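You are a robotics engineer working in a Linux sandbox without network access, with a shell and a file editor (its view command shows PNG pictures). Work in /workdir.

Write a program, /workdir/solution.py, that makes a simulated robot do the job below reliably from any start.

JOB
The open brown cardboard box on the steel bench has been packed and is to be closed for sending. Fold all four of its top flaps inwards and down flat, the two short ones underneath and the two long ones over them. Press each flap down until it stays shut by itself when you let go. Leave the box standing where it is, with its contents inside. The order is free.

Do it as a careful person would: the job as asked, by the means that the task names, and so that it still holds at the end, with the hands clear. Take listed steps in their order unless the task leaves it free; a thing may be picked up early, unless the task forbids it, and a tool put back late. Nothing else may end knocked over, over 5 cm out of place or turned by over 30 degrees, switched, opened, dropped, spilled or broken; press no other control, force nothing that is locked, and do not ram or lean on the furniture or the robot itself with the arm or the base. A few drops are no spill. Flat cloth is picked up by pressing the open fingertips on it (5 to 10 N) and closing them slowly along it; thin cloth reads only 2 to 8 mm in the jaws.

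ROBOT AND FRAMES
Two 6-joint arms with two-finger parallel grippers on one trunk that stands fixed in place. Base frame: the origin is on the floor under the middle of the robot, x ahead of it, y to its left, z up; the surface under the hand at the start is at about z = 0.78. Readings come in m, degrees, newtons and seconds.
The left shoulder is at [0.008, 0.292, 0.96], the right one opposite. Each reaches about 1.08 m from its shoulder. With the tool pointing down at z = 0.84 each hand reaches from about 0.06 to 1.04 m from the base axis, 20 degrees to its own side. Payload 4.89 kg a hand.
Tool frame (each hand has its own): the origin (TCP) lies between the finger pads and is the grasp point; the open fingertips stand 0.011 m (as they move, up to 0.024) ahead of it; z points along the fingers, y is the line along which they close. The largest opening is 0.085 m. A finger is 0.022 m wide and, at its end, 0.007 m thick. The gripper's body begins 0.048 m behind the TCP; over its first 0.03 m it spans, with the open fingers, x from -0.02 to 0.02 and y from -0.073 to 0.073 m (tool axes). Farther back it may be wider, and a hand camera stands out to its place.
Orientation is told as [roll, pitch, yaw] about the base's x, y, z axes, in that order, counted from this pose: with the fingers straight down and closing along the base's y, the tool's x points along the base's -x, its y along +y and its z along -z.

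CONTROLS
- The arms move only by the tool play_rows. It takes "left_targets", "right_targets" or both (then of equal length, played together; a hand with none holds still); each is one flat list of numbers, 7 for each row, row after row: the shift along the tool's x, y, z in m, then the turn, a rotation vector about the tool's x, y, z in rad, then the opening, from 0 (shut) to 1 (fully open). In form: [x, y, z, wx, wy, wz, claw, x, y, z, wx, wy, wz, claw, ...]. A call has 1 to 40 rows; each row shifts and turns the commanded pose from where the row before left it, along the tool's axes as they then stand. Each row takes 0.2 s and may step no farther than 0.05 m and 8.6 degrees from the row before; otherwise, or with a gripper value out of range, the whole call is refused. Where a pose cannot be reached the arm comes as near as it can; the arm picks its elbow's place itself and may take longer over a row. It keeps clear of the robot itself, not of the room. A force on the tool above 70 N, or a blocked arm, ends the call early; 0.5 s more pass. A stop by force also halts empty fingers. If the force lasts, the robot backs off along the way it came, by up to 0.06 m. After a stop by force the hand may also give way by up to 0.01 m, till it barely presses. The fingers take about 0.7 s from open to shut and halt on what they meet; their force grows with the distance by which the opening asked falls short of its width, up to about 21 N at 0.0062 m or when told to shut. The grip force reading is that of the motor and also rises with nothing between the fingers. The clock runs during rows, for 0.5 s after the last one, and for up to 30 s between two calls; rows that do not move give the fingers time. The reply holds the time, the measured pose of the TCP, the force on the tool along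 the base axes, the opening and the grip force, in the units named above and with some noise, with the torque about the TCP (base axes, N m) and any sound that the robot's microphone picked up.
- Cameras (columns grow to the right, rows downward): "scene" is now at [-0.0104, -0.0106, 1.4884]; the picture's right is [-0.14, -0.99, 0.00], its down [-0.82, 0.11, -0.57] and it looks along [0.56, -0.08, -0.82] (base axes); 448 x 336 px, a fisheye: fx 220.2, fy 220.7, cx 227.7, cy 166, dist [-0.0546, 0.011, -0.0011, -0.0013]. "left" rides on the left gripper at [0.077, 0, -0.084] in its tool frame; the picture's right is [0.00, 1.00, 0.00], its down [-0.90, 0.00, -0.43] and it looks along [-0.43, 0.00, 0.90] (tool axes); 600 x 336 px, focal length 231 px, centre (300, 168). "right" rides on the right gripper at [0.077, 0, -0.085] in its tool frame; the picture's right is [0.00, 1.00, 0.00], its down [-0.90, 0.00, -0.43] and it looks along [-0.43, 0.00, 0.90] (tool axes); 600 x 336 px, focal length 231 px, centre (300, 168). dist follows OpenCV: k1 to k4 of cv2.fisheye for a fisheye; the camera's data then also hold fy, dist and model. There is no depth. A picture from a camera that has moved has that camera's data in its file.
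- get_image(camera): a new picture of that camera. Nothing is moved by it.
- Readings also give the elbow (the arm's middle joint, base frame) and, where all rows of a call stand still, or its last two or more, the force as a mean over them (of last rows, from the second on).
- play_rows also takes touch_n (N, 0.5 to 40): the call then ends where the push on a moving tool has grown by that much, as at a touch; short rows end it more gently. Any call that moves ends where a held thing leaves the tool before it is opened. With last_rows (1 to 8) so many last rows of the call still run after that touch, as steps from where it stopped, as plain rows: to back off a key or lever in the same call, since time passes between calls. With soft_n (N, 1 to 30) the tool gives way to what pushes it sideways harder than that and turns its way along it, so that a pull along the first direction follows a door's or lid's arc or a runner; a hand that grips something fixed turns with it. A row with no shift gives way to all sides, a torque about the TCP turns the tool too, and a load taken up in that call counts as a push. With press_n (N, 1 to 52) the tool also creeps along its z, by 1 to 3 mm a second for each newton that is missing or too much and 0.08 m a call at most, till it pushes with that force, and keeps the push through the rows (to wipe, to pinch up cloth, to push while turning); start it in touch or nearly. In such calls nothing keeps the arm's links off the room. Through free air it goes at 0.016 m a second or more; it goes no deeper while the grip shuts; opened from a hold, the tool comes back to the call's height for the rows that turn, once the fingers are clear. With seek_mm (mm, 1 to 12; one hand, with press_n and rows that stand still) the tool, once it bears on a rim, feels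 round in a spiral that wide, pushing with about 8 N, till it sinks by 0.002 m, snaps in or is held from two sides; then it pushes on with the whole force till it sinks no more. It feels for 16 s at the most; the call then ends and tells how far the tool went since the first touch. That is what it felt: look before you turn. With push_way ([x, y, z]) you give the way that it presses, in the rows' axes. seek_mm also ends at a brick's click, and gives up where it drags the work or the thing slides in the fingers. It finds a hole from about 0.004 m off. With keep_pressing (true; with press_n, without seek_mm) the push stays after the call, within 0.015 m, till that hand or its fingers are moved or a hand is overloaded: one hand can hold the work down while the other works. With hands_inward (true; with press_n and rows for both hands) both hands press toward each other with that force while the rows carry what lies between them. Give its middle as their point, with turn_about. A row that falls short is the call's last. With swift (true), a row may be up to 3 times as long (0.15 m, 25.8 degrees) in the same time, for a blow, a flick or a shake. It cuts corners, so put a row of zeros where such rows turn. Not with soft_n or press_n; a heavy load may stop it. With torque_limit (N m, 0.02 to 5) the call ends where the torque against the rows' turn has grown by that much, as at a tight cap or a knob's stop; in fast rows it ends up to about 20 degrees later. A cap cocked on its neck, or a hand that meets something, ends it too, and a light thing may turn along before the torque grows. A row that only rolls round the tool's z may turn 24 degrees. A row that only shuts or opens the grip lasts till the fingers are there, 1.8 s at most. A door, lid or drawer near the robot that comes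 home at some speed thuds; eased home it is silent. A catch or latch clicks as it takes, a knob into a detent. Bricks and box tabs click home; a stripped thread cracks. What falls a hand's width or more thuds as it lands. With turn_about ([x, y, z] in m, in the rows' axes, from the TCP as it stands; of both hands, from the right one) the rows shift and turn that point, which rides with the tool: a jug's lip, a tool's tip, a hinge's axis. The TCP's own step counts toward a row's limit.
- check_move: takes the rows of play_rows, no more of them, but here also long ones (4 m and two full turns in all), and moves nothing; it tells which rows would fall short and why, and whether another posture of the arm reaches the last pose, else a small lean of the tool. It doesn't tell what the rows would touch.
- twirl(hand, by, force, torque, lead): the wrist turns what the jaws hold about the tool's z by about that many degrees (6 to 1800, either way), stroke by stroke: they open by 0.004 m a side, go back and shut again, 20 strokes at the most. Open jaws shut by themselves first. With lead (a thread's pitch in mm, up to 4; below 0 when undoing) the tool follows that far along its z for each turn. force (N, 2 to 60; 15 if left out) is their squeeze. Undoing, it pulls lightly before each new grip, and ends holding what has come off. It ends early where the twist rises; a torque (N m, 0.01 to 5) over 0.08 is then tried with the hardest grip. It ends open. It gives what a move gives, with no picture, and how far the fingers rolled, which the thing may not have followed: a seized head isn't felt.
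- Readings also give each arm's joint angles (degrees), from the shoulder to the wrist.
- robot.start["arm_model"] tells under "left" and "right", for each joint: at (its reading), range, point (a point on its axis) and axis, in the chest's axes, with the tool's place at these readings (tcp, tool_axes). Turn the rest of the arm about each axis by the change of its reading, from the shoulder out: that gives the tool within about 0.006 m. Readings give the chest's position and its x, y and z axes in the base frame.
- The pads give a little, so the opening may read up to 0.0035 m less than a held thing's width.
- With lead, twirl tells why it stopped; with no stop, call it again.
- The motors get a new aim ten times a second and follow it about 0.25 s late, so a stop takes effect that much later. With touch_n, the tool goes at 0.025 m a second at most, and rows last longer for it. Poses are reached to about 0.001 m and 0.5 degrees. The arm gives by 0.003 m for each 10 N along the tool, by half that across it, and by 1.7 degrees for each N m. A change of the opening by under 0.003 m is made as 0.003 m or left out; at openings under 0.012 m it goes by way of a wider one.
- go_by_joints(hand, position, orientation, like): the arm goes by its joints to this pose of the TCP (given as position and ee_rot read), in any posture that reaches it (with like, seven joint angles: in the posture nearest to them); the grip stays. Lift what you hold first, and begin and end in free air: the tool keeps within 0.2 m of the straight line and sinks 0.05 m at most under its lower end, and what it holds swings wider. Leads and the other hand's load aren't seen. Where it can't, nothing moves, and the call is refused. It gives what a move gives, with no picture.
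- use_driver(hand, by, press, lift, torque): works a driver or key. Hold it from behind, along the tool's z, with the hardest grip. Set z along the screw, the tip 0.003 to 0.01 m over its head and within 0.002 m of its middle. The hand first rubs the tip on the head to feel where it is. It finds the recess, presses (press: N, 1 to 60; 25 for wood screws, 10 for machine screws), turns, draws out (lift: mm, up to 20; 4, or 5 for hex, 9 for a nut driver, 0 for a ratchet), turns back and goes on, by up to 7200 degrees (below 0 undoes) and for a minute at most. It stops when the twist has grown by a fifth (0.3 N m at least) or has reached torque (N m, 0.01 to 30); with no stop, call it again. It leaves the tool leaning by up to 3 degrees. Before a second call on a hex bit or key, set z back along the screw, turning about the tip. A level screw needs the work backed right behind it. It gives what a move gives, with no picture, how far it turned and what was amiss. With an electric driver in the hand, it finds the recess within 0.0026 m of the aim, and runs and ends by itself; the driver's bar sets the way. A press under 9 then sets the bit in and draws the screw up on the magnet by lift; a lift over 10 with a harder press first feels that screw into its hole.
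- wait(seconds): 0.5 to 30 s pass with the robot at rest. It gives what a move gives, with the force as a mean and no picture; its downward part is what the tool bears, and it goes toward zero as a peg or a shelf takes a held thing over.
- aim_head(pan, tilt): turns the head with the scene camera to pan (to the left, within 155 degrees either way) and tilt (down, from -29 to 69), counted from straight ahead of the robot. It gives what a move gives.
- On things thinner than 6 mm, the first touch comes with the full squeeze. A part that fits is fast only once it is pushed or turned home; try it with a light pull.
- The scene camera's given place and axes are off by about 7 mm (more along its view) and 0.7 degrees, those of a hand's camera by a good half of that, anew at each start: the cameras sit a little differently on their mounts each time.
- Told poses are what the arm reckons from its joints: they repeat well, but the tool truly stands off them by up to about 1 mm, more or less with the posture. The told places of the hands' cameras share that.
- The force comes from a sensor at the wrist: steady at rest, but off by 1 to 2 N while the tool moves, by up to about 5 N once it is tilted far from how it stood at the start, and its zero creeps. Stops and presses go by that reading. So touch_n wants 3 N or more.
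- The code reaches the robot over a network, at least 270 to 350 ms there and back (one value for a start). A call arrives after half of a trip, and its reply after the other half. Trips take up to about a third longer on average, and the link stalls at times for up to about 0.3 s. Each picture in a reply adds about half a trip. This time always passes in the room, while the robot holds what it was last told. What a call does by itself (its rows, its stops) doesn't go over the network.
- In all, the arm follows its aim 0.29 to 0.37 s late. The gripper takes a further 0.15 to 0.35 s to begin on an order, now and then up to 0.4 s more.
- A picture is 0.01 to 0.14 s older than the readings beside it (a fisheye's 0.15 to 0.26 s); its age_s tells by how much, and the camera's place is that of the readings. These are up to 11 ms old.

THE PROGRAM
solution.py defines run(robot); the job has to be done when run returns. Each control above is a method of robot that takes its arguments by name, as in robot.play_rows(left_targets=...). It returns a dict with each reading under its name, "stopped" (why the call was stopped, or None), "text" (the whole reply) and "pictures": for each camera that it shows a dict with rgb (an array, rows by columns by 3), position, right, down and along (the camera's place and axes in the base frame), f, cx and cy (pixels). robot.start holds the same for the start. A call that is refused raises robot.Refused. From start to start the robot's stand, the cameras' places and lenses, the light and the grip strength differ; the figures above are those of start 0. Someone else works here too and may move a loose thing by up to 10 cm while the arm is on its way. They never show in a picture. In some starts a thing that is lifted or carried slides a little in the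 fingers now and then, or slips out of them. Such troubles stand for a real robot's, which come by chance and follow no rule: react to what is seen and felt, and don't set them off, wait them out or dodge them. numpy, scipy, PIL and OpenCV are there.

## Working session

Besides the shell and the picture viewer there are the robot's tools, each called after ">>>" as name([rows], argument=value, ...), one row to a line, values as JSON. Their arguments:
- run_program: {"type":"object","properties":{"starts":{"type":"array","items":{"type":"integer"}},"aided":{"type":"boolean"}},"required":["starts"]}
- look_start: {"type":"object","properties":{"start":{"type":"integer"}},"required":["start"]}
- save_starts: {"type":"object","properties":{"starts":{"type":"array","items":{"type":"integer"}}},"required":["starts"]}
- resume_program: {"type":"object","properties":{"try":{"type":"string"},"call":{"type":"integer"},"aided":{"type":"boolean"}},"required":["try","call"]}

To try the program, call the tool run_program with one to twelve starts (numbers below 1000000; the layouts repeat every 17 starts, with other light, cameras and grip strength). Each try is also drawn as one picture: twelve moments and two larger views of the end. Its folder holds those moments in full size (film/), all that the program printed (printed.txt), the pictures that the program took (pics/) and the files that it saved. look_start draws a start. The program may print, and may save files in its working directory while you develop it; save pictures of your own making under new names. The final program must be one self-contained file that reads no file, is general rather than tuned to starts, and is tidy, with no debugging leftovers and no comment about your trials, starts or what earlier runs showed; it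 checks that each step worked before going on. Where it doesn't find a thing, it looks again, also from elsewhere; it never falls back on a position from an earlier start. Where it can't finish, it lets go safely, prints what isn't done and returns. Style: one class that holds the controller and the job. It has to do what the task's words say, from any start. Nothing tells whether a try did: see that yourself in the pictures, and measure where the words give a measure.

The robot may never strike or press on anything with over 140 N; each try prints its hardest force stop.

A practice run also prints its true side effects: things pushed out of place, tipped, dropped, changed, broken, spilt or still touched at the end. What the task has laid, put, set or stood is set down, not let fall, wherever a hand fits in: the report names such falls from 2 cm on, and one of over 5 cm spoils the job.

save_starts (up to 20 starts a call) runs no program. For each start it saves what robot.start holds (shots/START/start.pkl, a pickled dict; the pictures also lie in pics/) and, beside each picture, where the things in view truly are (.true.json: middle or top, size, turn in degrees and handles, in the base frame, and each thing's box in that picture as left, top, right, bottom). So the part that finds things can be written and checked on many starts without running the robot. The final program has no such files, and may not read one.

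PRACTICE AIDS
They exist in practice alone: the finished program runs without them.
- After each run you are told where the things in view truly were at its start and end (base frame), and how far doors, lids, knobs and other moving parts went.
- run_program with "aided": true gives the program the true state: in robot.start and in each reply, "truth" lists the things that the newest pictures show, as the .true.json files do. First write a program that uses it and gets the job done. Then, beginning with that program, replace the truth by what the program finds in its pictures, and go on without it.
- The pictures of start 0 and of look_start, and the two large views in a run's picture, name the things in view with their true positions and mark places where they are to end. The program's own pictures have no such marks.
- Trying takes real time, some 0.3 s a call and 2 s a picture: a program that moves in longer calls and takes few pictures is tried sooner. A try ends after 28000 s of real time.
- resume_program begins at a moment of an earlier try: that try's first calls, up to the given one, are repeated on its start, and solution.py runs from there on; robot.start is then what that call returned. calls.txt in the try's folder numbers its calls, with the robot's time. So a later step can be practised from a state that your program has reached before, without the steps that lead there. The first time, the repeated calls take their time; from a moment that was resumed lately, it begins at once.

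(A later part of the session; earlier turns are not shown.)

```bash
cd /workdir; cat > lib_dev.py <<'E'
import numpy as np, time
from scipy.spatial.transform import Rotation as Rot
R0=np.diag([-1.,1.,-1.])
def rpy2R(a): return Rot.from_euler('xyz',a,degrees=True).as_matrix()@R0
class Dev:
    def __init__(s,robot):
        s.r=robot; s.last=robot.start; s.cmd={}; s.claw={}
        for h in ('left','right'):
            s.sync(h); s.claw[h]=min(1,s.last[h+'_finger_gap']/0.085)
    def sync(s,h): s.cmd[h]=(np.array(s.last[h+'_position'],float),rpy2R(s.last[h+'_ee_rot']))
    def rows(s,h,ways,step,claw):
        p,R=s.cmd[h]; out=[]
        for q,Q in ways:
            q=np.array(q,float); Q=R if Q is None else Q
            rv=Rot.from_matrix(R.T@Q).as_rotvec()
            n=max(1,int(np.ceil(max(np.linalg.norm(q-p)/step,np.linalg.norm(rv)/0.14)-1e-9)))
            d=(q-p)/n; dR=Rot.from_rotvec(rv/n).as_matrix()
            for i in range(n):
                out.append(list(R.T@d)+list(rv/n)+[claw]); R=R@dR
            p=q
        return out,(p,R)
    def go(s,left=None,right=None,step=0.04,claw=None,still=0,**kw):
        rr={};end={}
        for h,w in (('left',left),('right',right)):
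            if w is not None:
                if claw is not None: s.claw[h]=claw
                rr[h],end[h]=s.rows(h,w,step,s.claw[h])
        n=max(len(v) for v in rr.values())+still
        for h in rr: rr[h]+=[[0]*6+[s.claw[h]]]*(n-len(rr[h]))
        for i in range(0,n,40):
            s.last=s.r.play_rows(**{h+'_targets':[float(x) for row in v[i:i+40] for x in row] for h,v in rr.items()},**kw)
            if s.last['stopped']: break
        for h in rr:
            s.cmd[h]=end[h]
            if s.last['stopped']: print('STOP',s.last['stopped']); s.sync(h)
        return s.last
    def truth(s,rep=None):
        rep=rep or s.last
        t=rep.get('truth')
        if isinstance(t,dict): t=t.get('things',t)
        return {x['name'].replace('cardboard box','').strip() or 'box':x for x in (t or [])}
    def say(s,tag,h,pic='scene'):
        L=s.last
        rep=s.r.get_image(camera=pic) if pic else L
        T=s.truth(rep)
        print(tag,'t',L['t'],'p',L[h+'_position'],'err',np.round(np.array(L[h+'_position'])-s.cmd[h][0],4).tolist(),'F',L[h+'_contact_force'],{k[:5]:(v.get('now')) for k,v in T.items() if k!='box'},[v['pivot'] for k,v in T.items() if k in('left flap','right flap')])
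        return T
E
cat > exp1.py <<'E'
def run(robot):
    d=Dev(robot)
    print(robot.start.get('truth'))
    T=d.truth()
    r=robot.aim_head(pan=5,tilt=40); print(r.keys(), r['pictures'].keys() if 'pictures' in r else None)
    f=T['left flap']; piv=np.array(f['pivot'])
    def P(a,r=0.11,off=0.013):
        a=np.radians(a)
        # a: outward angle from upright
        return piv+r*np.array([-np.sin(a),0,np.cos(a)])+off*np.array([-np.cos(a),0,0])+np.array([0,0,0.024])
    r=d.go(left=[([P(20)[0],piv[1],1.28],R0)],right=[([0.38,-0.32,1.32],R0)],claw=0)
    print(r['text']); print(r['pictures'].keys())
    d.go(left=[(P(20),R0)],still=2); d.say('a20','left')
    for a in [0,-15,-30,-45]:
        d.go(left=[(P(a+7),R0),(P(a),R0)],step=0.01,still=3); d.say(f'a{a}','left')
    d.go(left=[(P(a),R0) for a in (-35,-25,-15,-5,5,15)],step=0.02,still=3); d.say('released from 45','left')
    d.go(left=[(P(a),R0) for a in (5,-5,-15,-25,-35,-45)],step=0.02,still=3); d.say('a-45','left')
    for a in [-60,-75,-85,-90]:
        d.go(left=[(P(a+4),R0),(P(a),R0)],step=0.01,still=3); d.say(f'a{a}','left')
        print(d.last['text'].split('\n')[-1])
    d.go(left=[(P(a),R0) for a in range(-80,11,10)],step=0.02,still=3); d.say('released from 90','left')
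    robot.wait(seconds=5); d.say('later','left')
E
cat lib_dev.py exp1.py > solution.py
```

```text
(no output)
```

>>> run_program(starts=[0], aided=true)

```text
start 0: the program ran to its end; ended at 47 s after 28 calls; force stops 0; side effects: none; picture: runs/003_start0/film.png
truly, at the start (base frame, m): cardboard box left flap middle [0.279, 0.049, 1.099], turned to 7.1 degrees (shut -90.0, open 60.0); cardboard box right flap middle [0.668, 0.051, 1.107], turned to 5.5 degrees (shut -90.0, open 60.0); cardboard box back flap middle [0.474, 0.194, 1.108], turned to 5.3 degrees (shut -90.0, open 60.0); cardboard box front flap middle [0.475, -0.093, 1.108], turned to 5.0 degrees (shut -90.0, open 60.0)
truly, at the end (base frame, m): cardboard box left flap middle [0.358, 0.05, 1.033], turned to -90.0 degrees (shut -90.0, open 60.0); cardboard box right flap middle [0.668, 0.051, 1.107], turned to 5.5 degrees (shut -90.0, open 60.0); cardboard box back flap middle [0.474, 0.194, 1.108], turned to 5.4 degrees (shut -90.0, open 60.0); cardboard box front flap middle [0.475, -0.093, 1.108], turned to 5.1 degrees (shut -90.0, open 60.0); cardboard box middle [0.478, 0.05, 0.921], turned 0.0 degrees; duct tape middle [0.42, 0.0, 0.837], turned -90.0 degrees
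truly, parts that move: cardboard box left flap turns from -90 (shut) to 60 (open) degrees: 7.1 at the start, -90 to 7.1 on the way, -90 at the end; cardboard box right flap turns from -90 (shut) to 60 (open) degrees: 5.5 at the start, 5.5 to 5.5 on the way, 5.5 at the end; cardboard box back flap turns from -90 (shut) to 60 (open) degrees: 5.3 at the start, 5.3 to 5.4 on the way, 5.4 at the end; cardboard box front flap turns from -90 (shut) to 60 (open) degrees: 5 at the start, 5 to 5.1 on the way, 5.1 at the end
51, 1.039]]
a-15 t 11.5 p [0.305, 0.049, 1.1615] err [0.0001, 0.0, 0.0002] F [0.5, -0.3, -0.3] {'left ': -16.3, 'right': 5.5, 'back ': 5.3, 'front': 5.0, 'duct ': None} [[0.289, 0.049, 1.031], [0.663, 0.051, 1.039]]
a-30 t 14.3 p [0.3325, 0.0494, 1.1506] err [-0.0002, 0.0004, 0.0003] F [0.6, -0.3, 0.1] {'left ': -32.0, 'right': 5.5, 'back ': 5.3, 'front': 5.0, 'duct ': None} [[0.289, 0.049, 1.031], [0.663, 0.051, 1.039]]
a-45 t 17.1 p [0.3578, 0.049, 1.1335] err [0.0002, 0.0, 0.0007] F [0.9, 0.0, 0.0] {'left ': -47.6, 'right': 5.5, 'back ': 5.3, 'front': 5.1, 'duct ': None} [[0.289, 0.049, 1.031], [0.663, 0.051, 1.039]]
released from 45 t 20.7 p [0.2482, 0.0492, 1.1616] err [0.0002, 0.0002, 0.0003] F [1.1, -0.2, 0.1] {'left ': -47.6, 'right': 5.5, 'back ': 5.3, 'front': 5.1, 'duct ': None} [[0.289, 0.049, 1.031], [0.663, 0.051, 1.039]]
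a-45 t 24.3 p [0.3577, 0.0493, 1.1331] err [0.0001, 0.0003, 0.0003] F [0.4, -0.2, 0.3] {'left ': -47.7, 'right': 5.5, 'back ': 5.3, 'front': 5.1, 'duct ': None} [[0.289, 0.049, 1.031], [0.663, 0.051, 1.039]]
a-60 t 27.1 p [0.378, 0.0494, 1.1106] err [0.0002, 0.0004, 0.0006] F [0.4, -0.2, -0.1] {'left ': -63.0, 'right': 5.5, 'back ': 5.4, 'front': 5.1, 'duct ': None, 'loose': None} [[0.289, 0.049, 1.031], [0.663, 0.051, 1.039]]
head pan, tilt: [5.0, 40.1]
a-75 t 29.9 p [0.392, 0.0497, 1.084] err [0.0001, 0.0007, 0.0005] F [0.8, 0.2, 0.4] {'left ': -77.8, 'right': 5.5, 'back ': 5.4, 'front': 5.1, 'duct ': None, 'loose': None} [[0.289, 0.049, 1.031], [0.663, 0.051, 1.039]]
head pan, tilt: [5.0, 40.1]
a-85 t 32.5 p [0.3979, 0.0493, 1.0653] err [0.0005, 0.0003, 0.0007] F [0.3, 0.1, 0.5] {'left ': -87.1, 'right': 5.5, 'back ': 5.4, 'front': 5.1, 'duct ': None, 'loose': None, 'clean': None} [[0.289, 0.049, 1.031], [0.663, 0.051, 1.039]]
head pan, tilt: [5.0, 40.1]
a-90 t 34.9 p [0.3985, 0.0496, 1.0586] err [-0.0005, 0.0006, 0.0036] F [-1.5, 0.9, 9.4] {'left ': -90.0, 'right': 5.5, 'back ': 5.4, 'front': 5.1, 'duct ': None, 'loose': None, 'clean': None} [[0.289, 0.049, 1.032], [0.663, 0.051, 1.039]]
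heard: thud
released from 90 t 39.9 p [0.2572, 0.0497, 1.1645] err [0.0001, 0.0007, 0.0012] F [0.2, -0.2, 0.2] {'left ': -90.0, 'right': 5.5, 'back ': 5.4, 'front': 5.1, 'duct ': None} [[0.289, 0.049, 1.032], [0.663, 0.051, 1.039]]
later t 39.9 p [0.2572, 0.0497, 1.1645] err [0.0001, 0.0007, 0.0012] F [0.2, -0.2, 0.2] {'left ': -90.0, 'right': 5.5, 'back ': 5.4, 'front': 5.1, 'duct ': None} [[0.289, 0.049, 1.032], [0.663, 0.051, 1.039]]
```

```bash
cd /workdir; ls runs/003_start0 runs/003_start0/*/; head -c 6000 runs/003_start0/printed.txt; cat runs/003_start0/calls.txt | cut -c1-200
```

```text
runs/003_start0:
calls.txt
film
film.png
pics
printed.txt
solution.py

runs/003_start0/film/:
00_0s.png
01_6s.png
02_9s.png
03_12s.png
04_17s.png
05_21s.png
06_27s.png
07_30s.png
08_35s.png
09_40s.png
10_46s.png
11_47s.png

runs/003_start0/pics/:
000_left.json
000_left.png
000_right.json
000_right.png
000_scene.json
000_scene.png
005_scene.json
005_scene.png
007_scene.json
007_scene.png
009_scene.json
009_scene.png
011_scene.json
011_scene.png
013_scene.json
013_scene.png
015_scene.json
015_scene.png
017_scene.json
017_scene.png
019_scene.json
019_scene.png
021_scene.json
021_scene.png
023_scene.json
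023_scene.png
025_scene.json
025_scene.png
027_scene.json
027_scene.png
030_scene.json
030_scene.png
[{'name': 'cardboard box left flap', 'centre': [0.279, 0.049, 1.099], 'handles': [[0.27, 0.049, 1.161]], 'moves': 'turns', 'axis': [0.0, -1.0, 0.0], 'pivot': [0.289, 0.049, 1.031], 'now': 7.1, 'shut_open': [-90.0, 60.0]}, {'name': 'cardboard box right flap', 'centre': [0.668, 0.051, 1.107], 'handles': [[0.673, 0.051, 1.17]], 'moves': 'turns', 'axis': [0.0, 1.0, 0.0], 'pivot': [0.663, 0.051, 1.039], 'now': 5.5, 'shut_open': [-90.0, 60.0]}, {'name': 'cardboard box back flap', 'centre': [0.474, 0.194, 1.108], 'handles': [[0.473, 0.199, 1.169]], 'moves': 'turns', 'axis': [-1.0, 0.0, -0.02], 'pivot': [0.475, 0.187, 1.04], 'now': 5.3, 'shut_open': [-90.0, 60.0]}, {'name': 'cardboard box front flap', 'centre': [0.475, -0.093, 1.108], 'handles': [[0.474, -0.098, 1.169]], 'moves': 'turns', 'axis': [1.0, 0.0, 0.02], 'pivot': [0.477, -0.087, 1.04], 'now': 5.0, 'shut_open': [-90.0, 60.0]}]
dict_keys(['stopped', 'text', 't', 'left_position', 'left_ee_rot', 'left_contact_force', 'left_ft_torque', 'left_finger_gap', 'left_finger_force', 'left_joint angles', 'left_elbow', 'right_position', 'right_ee_rot', 'right_contact_force', 'right_ft_torque', 'right_finger_gap', 'right_finger_force', 'right_joint angles', 'right_elbow', 'chest position', 'chest axes', 'head pan, tilt', 'truth', 'pictures']) dict_keys([])
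t: 3.5
left_position: [0.2393, 0.0493, 1.2804]
left_ee_rot: [-0.1, -0.2, 0.0]
left_contact_force: [0.7, -0.1, 0.2]
left_ft_torque: [0.02, 0.1, 0.0]
left_finger_gap: 0.0
left_finger_force: 16.5
left_joint angles: [45.3, -10.3, 0.0, 78.7, 68.6, 90.1, 45.3]
left_elbow: [0.0018, 0.469, 1.3778]
right_position: [0.3796, -0.3198, 1.3195]
right_ee_rot: [0.1, 0.0, 0.1]
right_contact_force: [0.4, 0.1, 0.1]
right_ft_torque: [-0.03, 0.06, 0.01]
right_finger_gap: 0.0
right_finger_force: 16.0
right_joint angles: [-6.2, -18.0, 0.0, 77.8, 59.7, 89.9, -6.3]
right_elbow: [-0.0699, -0.3989, 1.364]
left joints allow a turn about the tool's z of: [220.0, -130.0]
right joints allow a turn about the tool's z of: [180.0, -160.0]
chest position: [0.0001, -0.0, 0.96]
chest axes: [[1.0, -0.0001, 0.0], [0.0001, 1.0, 0.0], [0.0, 0.0, 1.0]]
head pan, tilt: [5.0, 40.1]
dict_keys([])
a20 t 5.7 p [0.2395, 0.0496, 1.1582] err [0.0003, 0.0006, -0.0002] F [0.5, 0.3, 0.9] {'left ': 7.1, 'right': 5.5, 'back ': 5.3, 'front': 5.0, 'duct ': None} [[0.289, 0.049, 1.031], [0.663, 0.051, 1.039]]
a0 t 8.7 p [0.276, 0.0495, 1.1652] err [0.0, 0.0005, 0.0002] F [0.2, 0.5, 0.7] {'left ': -1.2, 'right': 5.5, 'back ': 5.3, 'front': 5.0, 'duct ': None} [[0.289, 0.049, 1.031], [0.663, 0.051, 1.039]]
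a-15 t 11.5 p [0.305, 0.049, 1.1615] err [0.0001, 0.0, 0.0002] F [0.5, -0.3, -0.3] {'left ': -16.3, 'right': 5.5, 'back ': 5.3, 'front': 5.0, 'duct ': None} [[0.289, 0.049, 1.031], [0.663, 0.051, 1.039]]
a-30 t 14.3 p [0.3325, 0.0494, 1.1506] err [-0.0002, 0.0004, 0.0003] F [0.6, -0.3, 0.1] {'left ': -32.0, 'right': 5.5, 'back ': 5.3, 'front': 5.0, 'duct ': None} [[0.289, 0.049, 1.031], [0.663, 0.051, 1.039]]
a-45 t 17.1 p [0.3578, 0.049, 1.1335] err [0.0002, 0.0, 0.0007] F [0.9, 0.0, 0.0] {'left ': -47.6, 'right': 5.5, 'back ': 5.3, 'front': 5.1, 'duct ': None} [[0.289, 0.049, 1.031], [0.663, 0.051, 1.039]]
released from 45 t 20.7 p [0.2482, 0.0492, 1.1616] err [0.0002, 0.0002, 0.0003] F [1.1, -0.2, 0.1] {'left ': -47.6, 'right': 5.5, 'back ': 5.3, 'front': 5.1, 'duct ': None} [[0.289, 0.049, 1.031], [0.663, 0.051, 1.039]]
a-45 t 24.3 p [0.3577, 0.0493, 1.1331] err [0.0001, 0.0003, 0.0003] F [0.4, -0.2, 0.3] {'left ': -47.7, 'right': 5.5, 'back ': 5.3, 'front': 5.1, 'duct ': None} [[0.289, 0.049, 1.031], [0.663, 0.051, 1.039]]
a-60 t 27.1 p [0.378, 0.0494, 1.1106] err [0.0002, 0.0004, 0.0006] F [0.4, -0.2, -0.1] {'left ': -63.0, 'right': 5.5, 'back ': 5.4, 'front': 5.1, 'duct ': None, 'loose': None} [[0.289, 0.049, 1.031], [0.663, 0.051, 1.039]]
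head pan, tilt: [5.0, 40.1]
a-75 t 29.9 p [0.392, 0.0497, 1.084] err [0.0001, 0.0007, 0.0005] F [0.8, 0.2, 0.4] {'left ': -77.8, 'right': 5.5, 'back ': 5.4, 'front': 5.1, 'duct ': None, 'loose': None} [[0.289, 0.049, 1.031], [0.663, 0.051, 1.039]]
head pan, tilt: [5.0, 40.1]
a-85 t 32.5 p [0.3979, 0.0493, 1.0653] err [0.0005, 0.0003, 0.0007] F [0.3, 0.1, 0.5] {'left ': -87.1, 'right': 5.5, 'back ': 5.4, 'front': 5.1, 'duct ': None, 'loose': None, 'clean': None} [[0.289, 0.049, 1.031], [0.663, 0.051, 1.039]]
head pan, tilt: [5.0, 40.1]
a-90 t 34.9 p [0.3985, 0.0496, 1.0586] err [-0.0005, 0.0006, 0.0036] F [-1.5, 0.9, 9.4] {'left ': -90.0, 'right': 5.5, 'back ': 5.4, 'front': 5.1, 'duct ': None, 'loose': None, 'clean': None} [[0.289, 0.049, 1.032], [0.663, 0.051, 1.039]]
heard: thud
released from 90 t 39.9 p [0.2572, 0.0497, 1.1645] err [0.0001, 0.0007, 0.0012] F [0.2, -0.2, 0.2] {'left ': -90.0, 'right': 5.5, 'back ': 5.4, 'front': 5.1, 'duct ': None} [[0.289, 0.049, 1.032], [0.663, 0.051, 1.039]]
later t 39.9 p [0.2572, 0.0497, 1.1645] err [0.0001, 0.0007, 0.0012] F [0.2, -0.2, 0.2] {'left ': -90.0, 'right': 5.5, 'back ': 5.4, 'front': 5.1, 'duct ': None} [[0.289, 0.049, 1.032], [0.663, 0.051, 1.039]]
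1 1.4 s aim_head
2 3.5 s play_rows
3 5.7 s play_rows
4 6.0 s get_image
5 8.7 s play_rows
6 9.0 s get_image
7 11.5 s play_rows
8 11.8 s get_image
9 14.3 s play_rows
10 14.6 s get_image
11 17.1 s play_rows
12 17.4 s get_image
13 20.7 s play_rows
14 21.0 s get_image
15 24.3 s play_rows
16 24.6 s get_image
17 27.1 s play_rows
18 27.4 s get_image
19 29.9 s play_rows
20 30.2 s get_image
21 32.5 s play_rows
22 32.8 s get_image
23 34.9 s play_rows
24 35.2 s get_image
25 39.9 s play_rows
26 40.2 s get_image
27 46.1 s wait
28 46.4 s get_image
```

View /workdir/runs/003_start0/film.png

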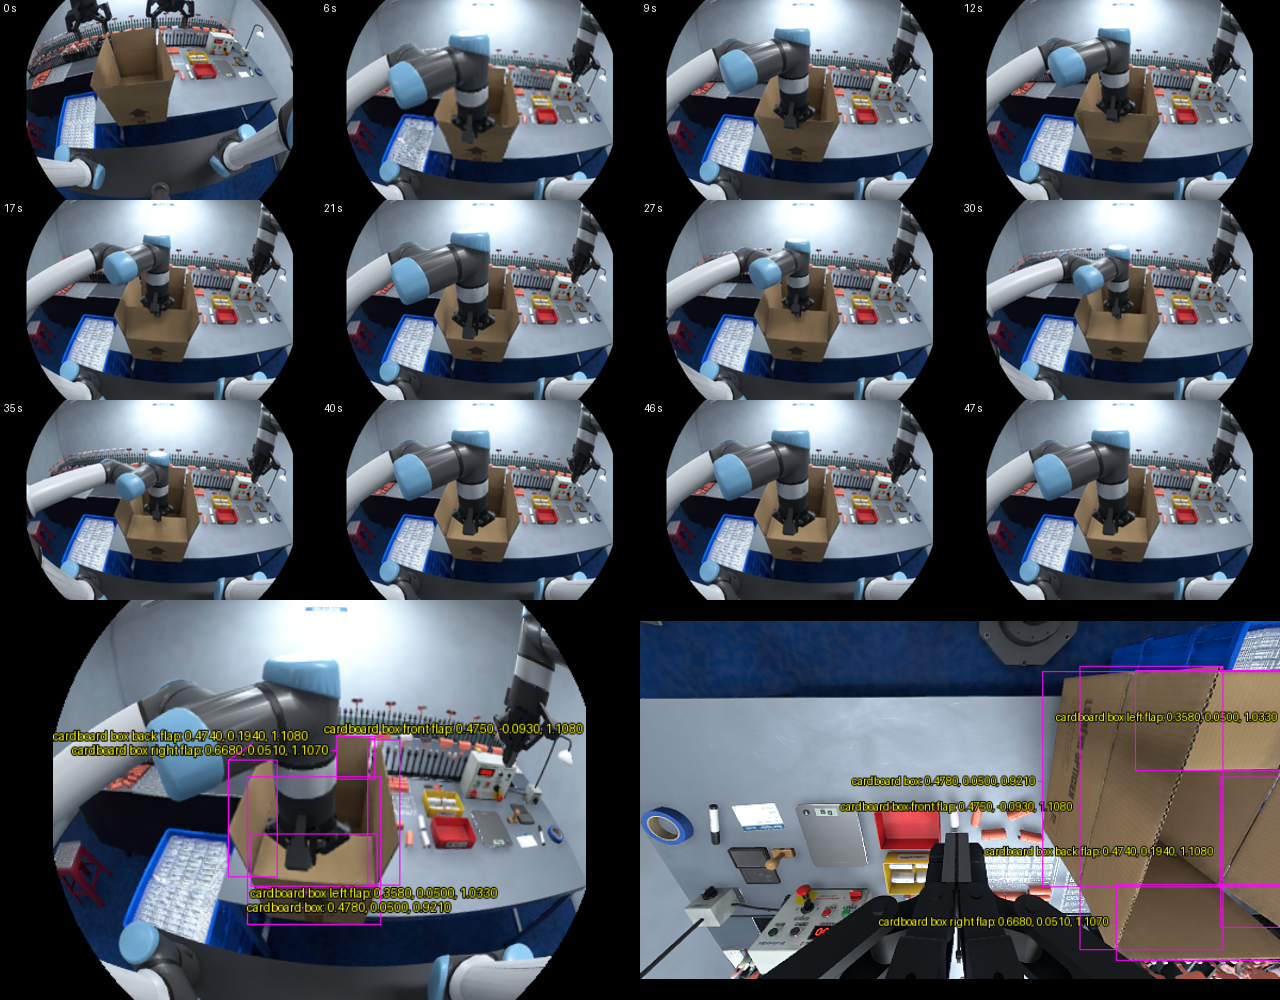

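```bash
cd /workdir; cat > exp2.py <<'E'
import pickle
def run(robot):
    d=Dev(robot); log=[]
    T=d.truth()
    robot.aim_head(pan=0,tilt=45)
    def ctr(T): return (np.array(T['back flap']['pivot'])+T['front flap']['pivot'])/2
    def view(h,c):
        s=1 if h=='left' else -1
        R=Rot.from_euler('x',-s*35,degrees=True).as_matrix()@rpy2R([0,0,-s*90])
        return (c+np.array([0,s*0.36,0.36]),R)
    def look(tag):
        pics={};T={}
        for cam in ('scene','left','right'):
            r=robot.get_image(camera=cam); pics[cam]=r['pictures'][cam]; T.update(d.truth(r))
        log.append(dict(tag=tag,pics=pics,truth=T,read={k:v for k,v in r.items() if k not in('pictures','truth')}))
        print(tag,'t',r['t'],{k[:5]:v.get('now') for k,v in T.items() if 'now' in v},ctr(T).round(3),T['back flap']['axis'])
        return T
    c=ctr(T)
    d.go(left=[view('left',c)],right=[view('right',c)],claw=0,still=2)
    T=look('open')
    for name,h in (('right flap','left'),('left flap','right'),('back flap','left'),('front flap','right')):
        for k in range(3):
            f=T[name]; piv=np.array(f['pivot']); ax=np.array(f['axis']); c=ctr(T)
            out=np.cross(ax,[0,0,1]); out[2]=0; out/=np.linalg.norm(out)
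            def P(a,r=0.10,off=0.013):
                a=np.radians(a)
                return piv+out*(r*np.sin(a)+off*np.cos(a))+np.array([0,0,r*np.cos(a)+0.026])
            yaw={'right flap':0,'left flap':0,'back flap':-90,'front flap':90}[name]
            tilt=20 if name=='right flap' else 0
            def O(t): return Rot.from_euler('y',-t,degrees=True).as_matrix()@rpy2R([0,0,yaw])
            pre=P(f['now']+20); top=pre.copy(); top[2]=piv[2]+0.137+0.06
            if name=='right flap' and k==0:
                for tt in (0,20):
                    rows,_=d.rows(h,[(top,O(tt)),(pre,O(tt))],0.04,0)
                    r=robot.check_move(**{h+'_targets':[float(x) for row in rows for x in row]}); print('CHECK',{k:v for k,v in r.items()})
            mid=(top+d.cmd[h][0])/2; mid[2]=max(mid[2],top[2]+0.02)
            d.go(**{h:[(top,O(tilt))]},still=2)
            T=look(name+' above')
            if np.linalg.norm(np.array(T[name]['pivot'])-piv)<0.005: break
        d.go(**{h:[(pre,O(tilt))]},step=0.02,still=1)
        T=look(name+' beside')
        d.go(**{h:[(P(a),O(tilt*max(0,min(1,(a+70)/70)))) for a in np.arange(f['now']+14,-81,-6)]},step=0.02,still=1)
        print(d.last[h+'_position'],d.last[h+'_contact_force'],d.last['text'].split('\n')[-1])
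        q=P(-90)-[0,0,0.02]
        r=d.go(**{h:[(q,O(0))]},step=0.002,touch_n=5)
        print('touch',r[h+'_position'],'piv',piv,r[h+'_contact_force'],r['text'].split('\n')[-1])
        r=robot.wait(seconds=0.5); print('rest',r[h+'_position'],r[h+'_contact_force'],r['text'].split('\n')[-1])
        q=d.cmd[h][0].copy(); q[2]=piv[2]+0.137+0.08
        d.go(**{h:[(q,None),view(h,c)]},still=2)
        T=look(name+' done')
    pickle.dump(log,open('log.pkl','wb'))
E
cat lib_dev.py exp2.py > solution.py
```

```text
(no output)
```

>>> run_program(starts=[2], aided=true)

```text
start 2: the program crashed; ended at 7 s after 5 calls; force stops 0; side effects: none; picture: runs/004_start2/film.png
truly, at the start (base frame, m): cardboard box left flap middle [0.279, -0.001, 1.099], turned to 7.1 degrees (shut -90.0, open 60.0); cardboard box right flap middle [0.668, 0.001, 1.107], turned to 5.5 degrees (shut -90.0, open 60.0); cardboard box back flap middle [0.474, 0.143, 1.108], turned to 5.3 degrees (shut -90.0, open 60.0); cardboard box front flap middle [0.475, -0.143, 1.108], turned to 5.0 degrees (shut -90.0, open 60.0); cardboard box middle [0.478, 0.0, 0.921], turned 0.0 degrees
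truly, at the end (base frame, m): cardboard box left flap middle [0.279, -0.001, 1.099], turned to 7.1 degrees (shut -90.0, open 60.0); cardboard box right flap middle [0.668, 0.001, 1.107], turned to 5.5 degrees (shut -90.0, open 60.0); cardboard box back flap middle [0.474, 0.143, 1.108], turned to 5.3 degrees (shut -90.0, open 60.0); cardboard box front flap middle [0.475, -0.143, 1.108], turned to 5.0 degrees (shut -90.0, open 60.0)
truly, parts that move: cardboard box left flap turns from -90 (shut) to 60 (open) degrees: 7.1 at the start, 7.1 to 7.1 on the way, 7.1 at the end; cardboard box right flap turns from -90 (shut) to 60 (open) degrees: 5.5 at the start, 5.5 to 5.5 on the way, 5.5 at the end; cardboard box back flap turns from -90 (shut) to 60 (open) degrees: 5.3 at the start, 5.3 to 5.3 on the way, 5.3 at the end; cardboard box front flap turns from -90 (shut) to 60 (open) degrees: 5 at the start, 5 to 5 on the way, 5 at the end
Traceback (most recent call last):
  File "solution.py", line 67, in run
    T=look('open')
  File "solution.py", line 63, in look
    print(tag,'t',r['t'],{k[:5]:v.get('now') for k,v in T.items() if 'now' in v},ctr(T).round(3),T['back flap']['axis'])
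                  ~^^^^^
KeyError: 't'
```

```bash
cd /workdir; sed -i "s/print(tag,'t',r\['t'\],/print(tag,'t',d.last['t'],/; s/read={k:v for k,v in r.items() if/read={k:v for k,v in d.last.items() if/" exp2.py; cat lib_dev.py exp2.py > solution.py
```

```text
(no output)
```

>>> run_program(starts=[2], aided=true)

```text
start 2: the program ran to its end; ended at 104 s after 67 calls; force stops 0; side effects: none; picture: runs/005_start2/film.png
truly, at the start (base frame, m): cardboard box left flap middle [0.279, -0.001, 1.099], turned to 7.1 degrees (shut -90.0, open 60.0); cardboard box right flap middle [0.668, 0.001, 1.107], turned to 5.5 degrees (shut -90.0, open 60.0); cardboard box back flap middle [0.474, 0.143, 1.108], turned to 5.3 degrees (shut -90.0, open 60.0); cardboard box front flap middle [0.475, -0.143, 1.108], turned to 5.0 degrees (shut -90.0, open 60.0); cardboard box middle [0.478, 0.0, 0.921], turned 0.0 degrees
truly, at the end (base frame, m): cardboard box left flap middle [0.358, 0.0, 1.033], turned to -90.0 degrees (shut -90.0, open 60.0); cardboard box back flap middle [0.476, 0.069, 1.04], turned to -90.0 degrees (shut -90.0, open 60.0); cardboard box front flap middle [0.476, -0.069, 1.04], turned to -90.0 degrees (shut -90.0, open 60.0)
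truly, parts that move: cardboard box left flap turns from -90 (shut) to 60 (open) degrees: 7.1 at the start, -90 to 7.1 on the way, -90 at the end; cardboard box right flap turns from -90 (shut) to 60 (open) degrees: 5.5 at the start, -90 to 5.5 on the way, -90 at the end; cardboard box back flap turns from -90 (shut) to 60 (open) degrees: 5.3 at the start, -90 to 5.4 on the way, -90 at the end; cardboard box front flap turns from -90 (shut) to 60 (open) degrees: 5 at the start, -90 to 5.1 on the way, -90 at the end
head pan, tilt: [0.0, 45.1]
STOP stopped in row 10 (right hand): the force on the tool changed by as much as was asked; the commanded pose now lies on the row's line, as far along as the tool got
touch [0.3873, -0.0004, 1.0588] piv [ 2.890e-01 -1.000e-03  1.031e+00] [0.2, -0.2, 0.8] stopped in row 10 (right hand): the force on the tool changed by as much as was asked; the commanded pose now lies on the row's line, as far along as the tool got
rest [0.3873, -0.0004, 1.0588] [0.4, -0.2, 0.3] head pan, tilt: [0.0, 45.1]
left flap done t 56.1 {'left ': -90.0, 'right': -90.0, 'back ': 5.4, 'front': 5.1} [0.476 0.    1.04 ] [-1.0, 0.0, -0.02]
back flap above t 60.3 {'left ': -90.0, 'right': -90.0, 'back ': 5.4, 'front': 5.1} [0.476 0.    1.04 ] [-1.0, 0.0, -0.02]
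back flap beside t 63.9 {'left ': -90.0, 'right': -90.0, 'back ': 5.4, 'front': 5.1} [0.476 0.    1.04 ] [-1.0, 0.0, -0.02]
[0.4757, 0.0428, 1.0902] [-0.6, -0.2, 0.1] head pan, tilt: [0.0, 45.1]
STOP stopped in row 16 (left hand): the force on the tool changed by as much as was asked; the commanded pose now lies on the row's line, as far along as the tool got
touch [0.476, 0.0383, 1.0651] piv [0.475 0.137 1.04 ] [-0.7, -0.3, 1.8] stopped in row 16 (left hand): the force on the tool changed by as much as was asked; the commanded pose now lies on the row's line, as far along as the tool got
rest [0.476, 0.0384, 1.0652] [-0.4, -0.4, 1.1] head pan, tilt: [0.0, 45.1]
back flap done t 79.5 {'left ': -90.0, 'right': -90.0, 'back ': -90.0, 'front': 5.1} [0.476 0.    1.04 ] [-1.0, 0.0, -0.02]
front flap above t 83.6 {'left ': -90.0, 'right': -90.0, 'back ': -90.0, 'front': 5.1} [0.476 0.    1.04 ] [-1.0, 0.0, -0.02]
front flap beside t 87.2 {'left ': -90.0, 'right': -90.0, 'back ': -90.0, 'front': 5.1} [0.476 0.    1.04 ] [-1.0, 0.0, -0.02]
[0.4756, -0.0418, 1.0882] [-0.6, -0.2, -0.9] head pan, tilt: [0.0, 45.1]
STOP stopped in row 15 (right hand): the force on the tool changed by as much as was asked; the commanded pose now lies on the row's line, as far along as the tool got
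touch [0.4761, -0.0384, 1.065] piv [ 0.476 -0.137  1.04 ] [-1.1, -0.3, -0.2] stopped in row 15 (right hand): the force on the tool changed by as much as was asked; the commanded pose now lies on the row's line, as far along as the tool got
rest [0.476, -0.0384, 1.065] [-1.2, 0.1, -0.8] head pan, tilt: [0.0, 45.1]
front flap done t 102.8 {'left ': -90.0, 'right': -90.0, 'back ': -90.0, 'front': -90.0} [0.476 0.    1.04 ] [-1.0, 0.0, -0.02]
```

```bash
cd /workdir; ls runs/005_start2; head -22 runs/005_start2/printed.txt | cut -c1-700; cat > logsheet.py <<'E'
import sys,pickle,cv2,numpy as np
log=pickle.load(open(sys.argv[1],'rb'))
rows=[]
for i in sys.argv[3:]:
    e=log[int(i)]
    im=np.hstack([e['pics'][c]['rgb'][:,:,::-1] for c in ['scene','left','right']]).copy()
    cv2.putText(im,e['tag'],(5,15),0,0.5,(0,255,255),1); rows.append(im)
cv2.imwrite(sys.argv[2],np.vstack(rows))
E
python3 logsheet.py runs/005_start2/log.pkl v1.png 0 3 6 9 12
```

```text
calls.txt
film
film.png
log.pkl
pics
printed.txt
solution.py
open t 5.3 {'left ': 7.1, 'right': 5.5, 'back ': 5.3, 'front': 5.0} [0.476 0.    1.04 ] [-1.0, 0.0, -0.02]
CHECK {'stopped': None, 'text': 'left hand would fall short: row 12 (row 12: joint 3 at its end (1 is at the shoulder); short by 0.033 m and 7.0 degrees; another posture of the arm reaches the last pose)', 'left hand would fall short': 'row 12 (row 12: joint 3 at its end (1 is at the shoulder); short by 0.033 m and 7.0 degrees; another posture of the arm reaches the last pose)', 'truth': [{'name': 'cardboard box left flap', 'centre': [0.279, -0.001, 1.099], 'handles': [[0.27, -0.001, 1.161]], 'moves': 'turns', 'axis': [0.0, -1.0, 0.0], 'pivot': [0.289, -0.001, 1.031], 'now': 7.1, 'shut_open': [-90.0, 60.0]}, {'name': 'cardboard box right flap', 'centre':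 [0.668, 0.001, 1.107], 'handles': [[0
CHECK {'stopped': None, 'text': 'every row is in reach', 'every row is in reach': '', 'truth': [{'name': 'cardboard box left flap', 'centre': [0.279, -0.001, 1.099], 'handles': [[0.27, -0.001, 1.161]], 'moves': 'turns', 'axis': [0.0, -1.0, 0.0], 'pivot': [0.289, -0.001, 1.031], 'now': 7.1, 'shut_open': [-90.0, 60.0]}, {'name': 'cardboard box right flap', 'centre': [0.668, 0.001, 1.107], 'handles': [[0.673, 0.001, 1.17]], 'moves': 'turns', 'axis': [0.0, 1.0, 0.0], 'pivot': [0.663, 0.001, 1.039], 'now': 5.5, 'shut_open': [-90.0, 60.0]}, {'name': 'cardboard box back flap', 'centre': [0.474, 0.143, 1.108], 'handles': [[0.473, 0.149, 1.169]], 'moves': 'turns', 'axis': [-1.0, 0.0, -0.02], 'pivot':
right flap above t 11.4 {'left ': 7.1, 'right': 5.5, 'back ': 5.3, 'front': 5.0} [0.476 0.    1.04 ] [-1.0, 0.0, -0.02]
right flap beside t 15.2 {'left ': 7.1, 'right': 5.5, 'back ': 5.3, 'front': 5.0} [0.476 0.    1.04 ] [-1.0, 0.0, -0.02]
[0.5682, 0.0005, 1.089] [-0.1, -0.4, 0.6] head pan, tilt: [0.0, 45.1]
STOP stopped in row 16 (left hand): the force on the tool changed by as much as was asked; the commanded pose now lies on the row's line, as far along as the tool got
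touch [0.5644, 0.0008, 1.0622] piv [6.630e-01 1.000e-03 1.039e+00] [-0.4, -0.2, 1.2] stopped in row 16 (left hand): the force on the tool changed by as much as was asked; the commanded pose now lies on the row's line, as far along as the tool got
rest [0.5644, 0.0008, 1.0623] [-0.9, -0.2, 1.0] head pan, tilt: [0.0, 45.1]
right flap done t 31.7 {'left ': 7.1, 'right': -90.0, 'back ': 5.4, 'front': 5.1} [0.476 0.    1.04 ] [-1.0, 0.0, -0.02]
left flap above t 37.1 {'left ': 7.1, 'right': -90.0, 'back ': 5.4, 'front': 5.1} [0.476 0.    1.04 ] [-1.0, 0.0, -0.02]
left flap beside t 40.7 {'left ': 7.1, 'right': -90.0, 'back ': 5.4, 'front': 5.1} [0.476 0.    1.04 ] [-1.0, 0.0, -0.02]
[0.3856, -0.0002, 1.0733] [-0.2, -0.2, 0.4] head pan, tilt: [0.0, 45.1]
STOP stopped in row 10 (right hand): the force on the tool changed by as much as was asked; the commanded pose now lies on the row's line, as far along as the tool got
touch [0.3873, -0.0004, 1.0588] piv [ 2.890e-01 -1.000e-03  1.031e+00] [0.2, -0.2, 0.8] stopped in row 10 (right hand): the force on the tool changed by as much as was asked; the commanded pose now lies on the row's line, as far along as the tool got
rest [0.3873, -0.0004, 1.0588] [0.4, -0.2, 0.3] head pan, tilt: [0.0, 45.1]
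left flap done t 56.1 {'left ': -90.0, 'right': -90.0, 'back ': 5.4, 'front': 5.1} [0.476 0.    1.04 ] [-1.0, 0.0, -0.02]
back flap above t 60.3 {'left ': -90.0, 'right': -90.0, 'back ': 5.4, 'front': 5.1} [0.476 0.    1.04 ] [-1.0, 0.0, -0.02]
back flap beside t 63.9 {'left ': -90.0, 'right': -90.0, 'back ': 5.4, 'front': 5.1} [0.476 0.    1.04 ] [-1.0, 0.0, -0.02]
[0.4757, 0.0428, 1.0902] [-0.6, -0.2, 0.1] head pan, tilt: [0.0, 45.1]
STOP stopped in row 16 (left hand): the force on the tool changed by as much as was asked; the commanded pose now lies on the row's line, as far along as the tool got
touch [0.476, 0.0383, 1.0651] piv [0.475 0.137 1.04 ] [-0.7, -0.3, 1.8] stopped in row 16 (left hand): the force on the tool changed by as much as was asked; the commanded pose now lies on the row's line, as far along as the tool got
```

View /workdir/v1.png

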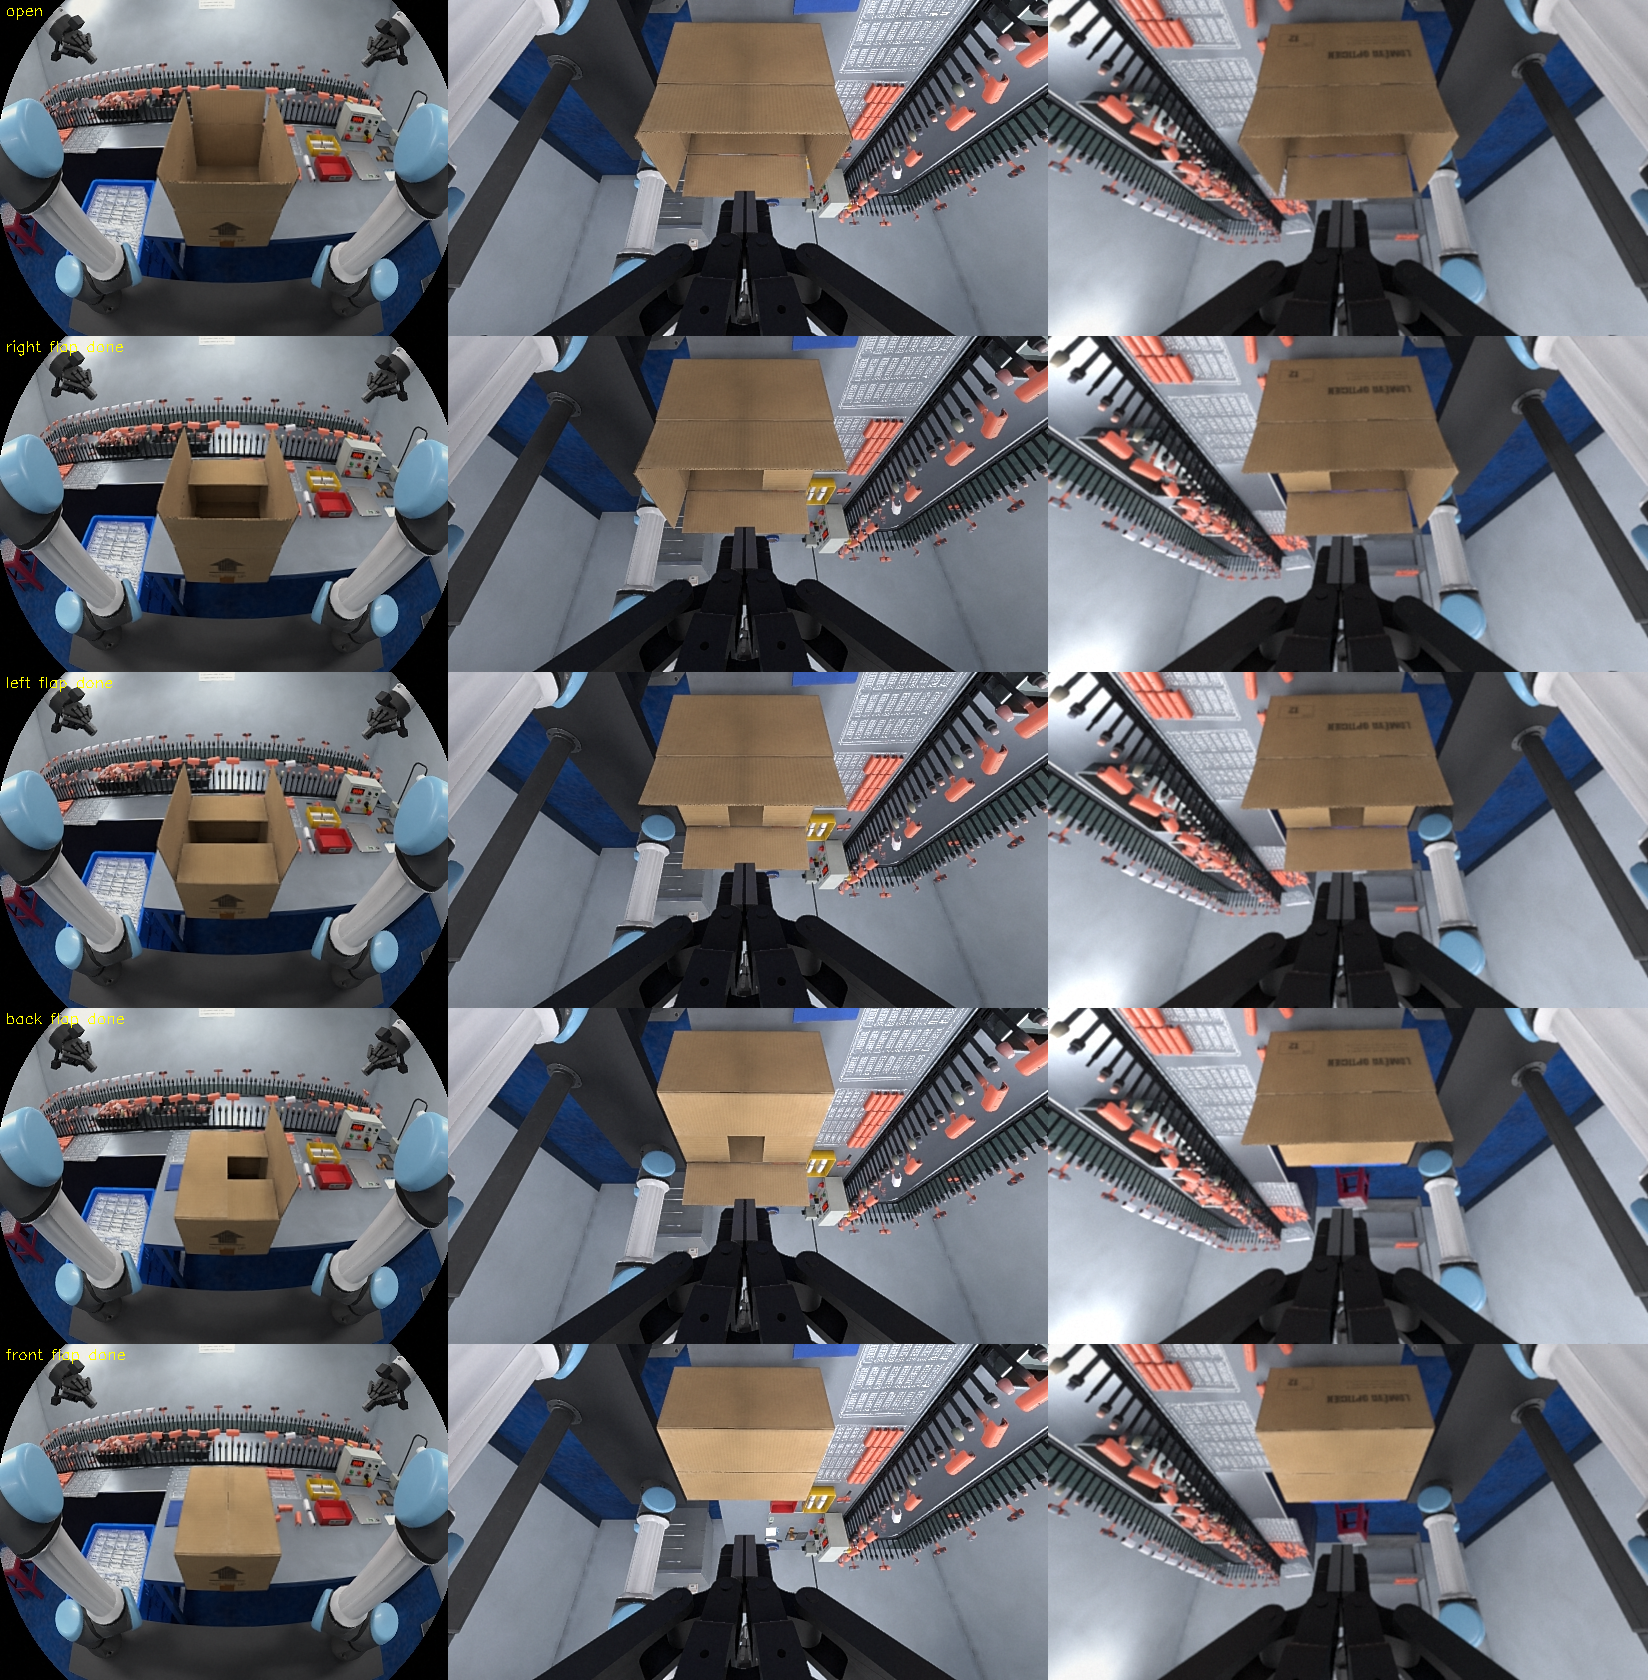

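```bash
cd /workdir; python3 - <<'E'
s=open('exp2.py').read()
a=s.index("            if name=='right flap' and k==0:"); b=s.index("            mid=")
s=s[:a]+s[b:]
open('exp2.py','w').write(s)
E
sed -i "s/print('STOP',s.last\['stopped'\]); //" lib_dev.py; sed -i "s/,r\['text'\].split('\\\\n')\[-1\])/,[l for l in r['text'].split('\\\\n') if 'heard' in l],bool(r['stopped']))/; s/,d.last\['text'\].split('\\\\n')\[-1\])/,[l for l in d.last['text'].split('\\\\n') if 'heard' in l])/" exp2.py; grep -n heard exp2.py; cat lib_dev.py exp2.py > solution.py
```

```text
39:        print(d.last[h+'_position'],d.last[h+'_contact_force'],[l for l in d.last['text'].split('\n') if 'heard' in l])
42:        print('touch',r[h+'_position'],'piv',piv,r[h+'_contact_force'],[l for l in r['text'].split('\n') if 'heard' in l],bool(r['stopped']))
43:        r=robot.wait(seconds=0.5); print('rest',r[h+'_position'],r[h+'_contact_force'],[l for l in r['text'].split('\n') if 'heard' in l],bool(r['stopped']))
```

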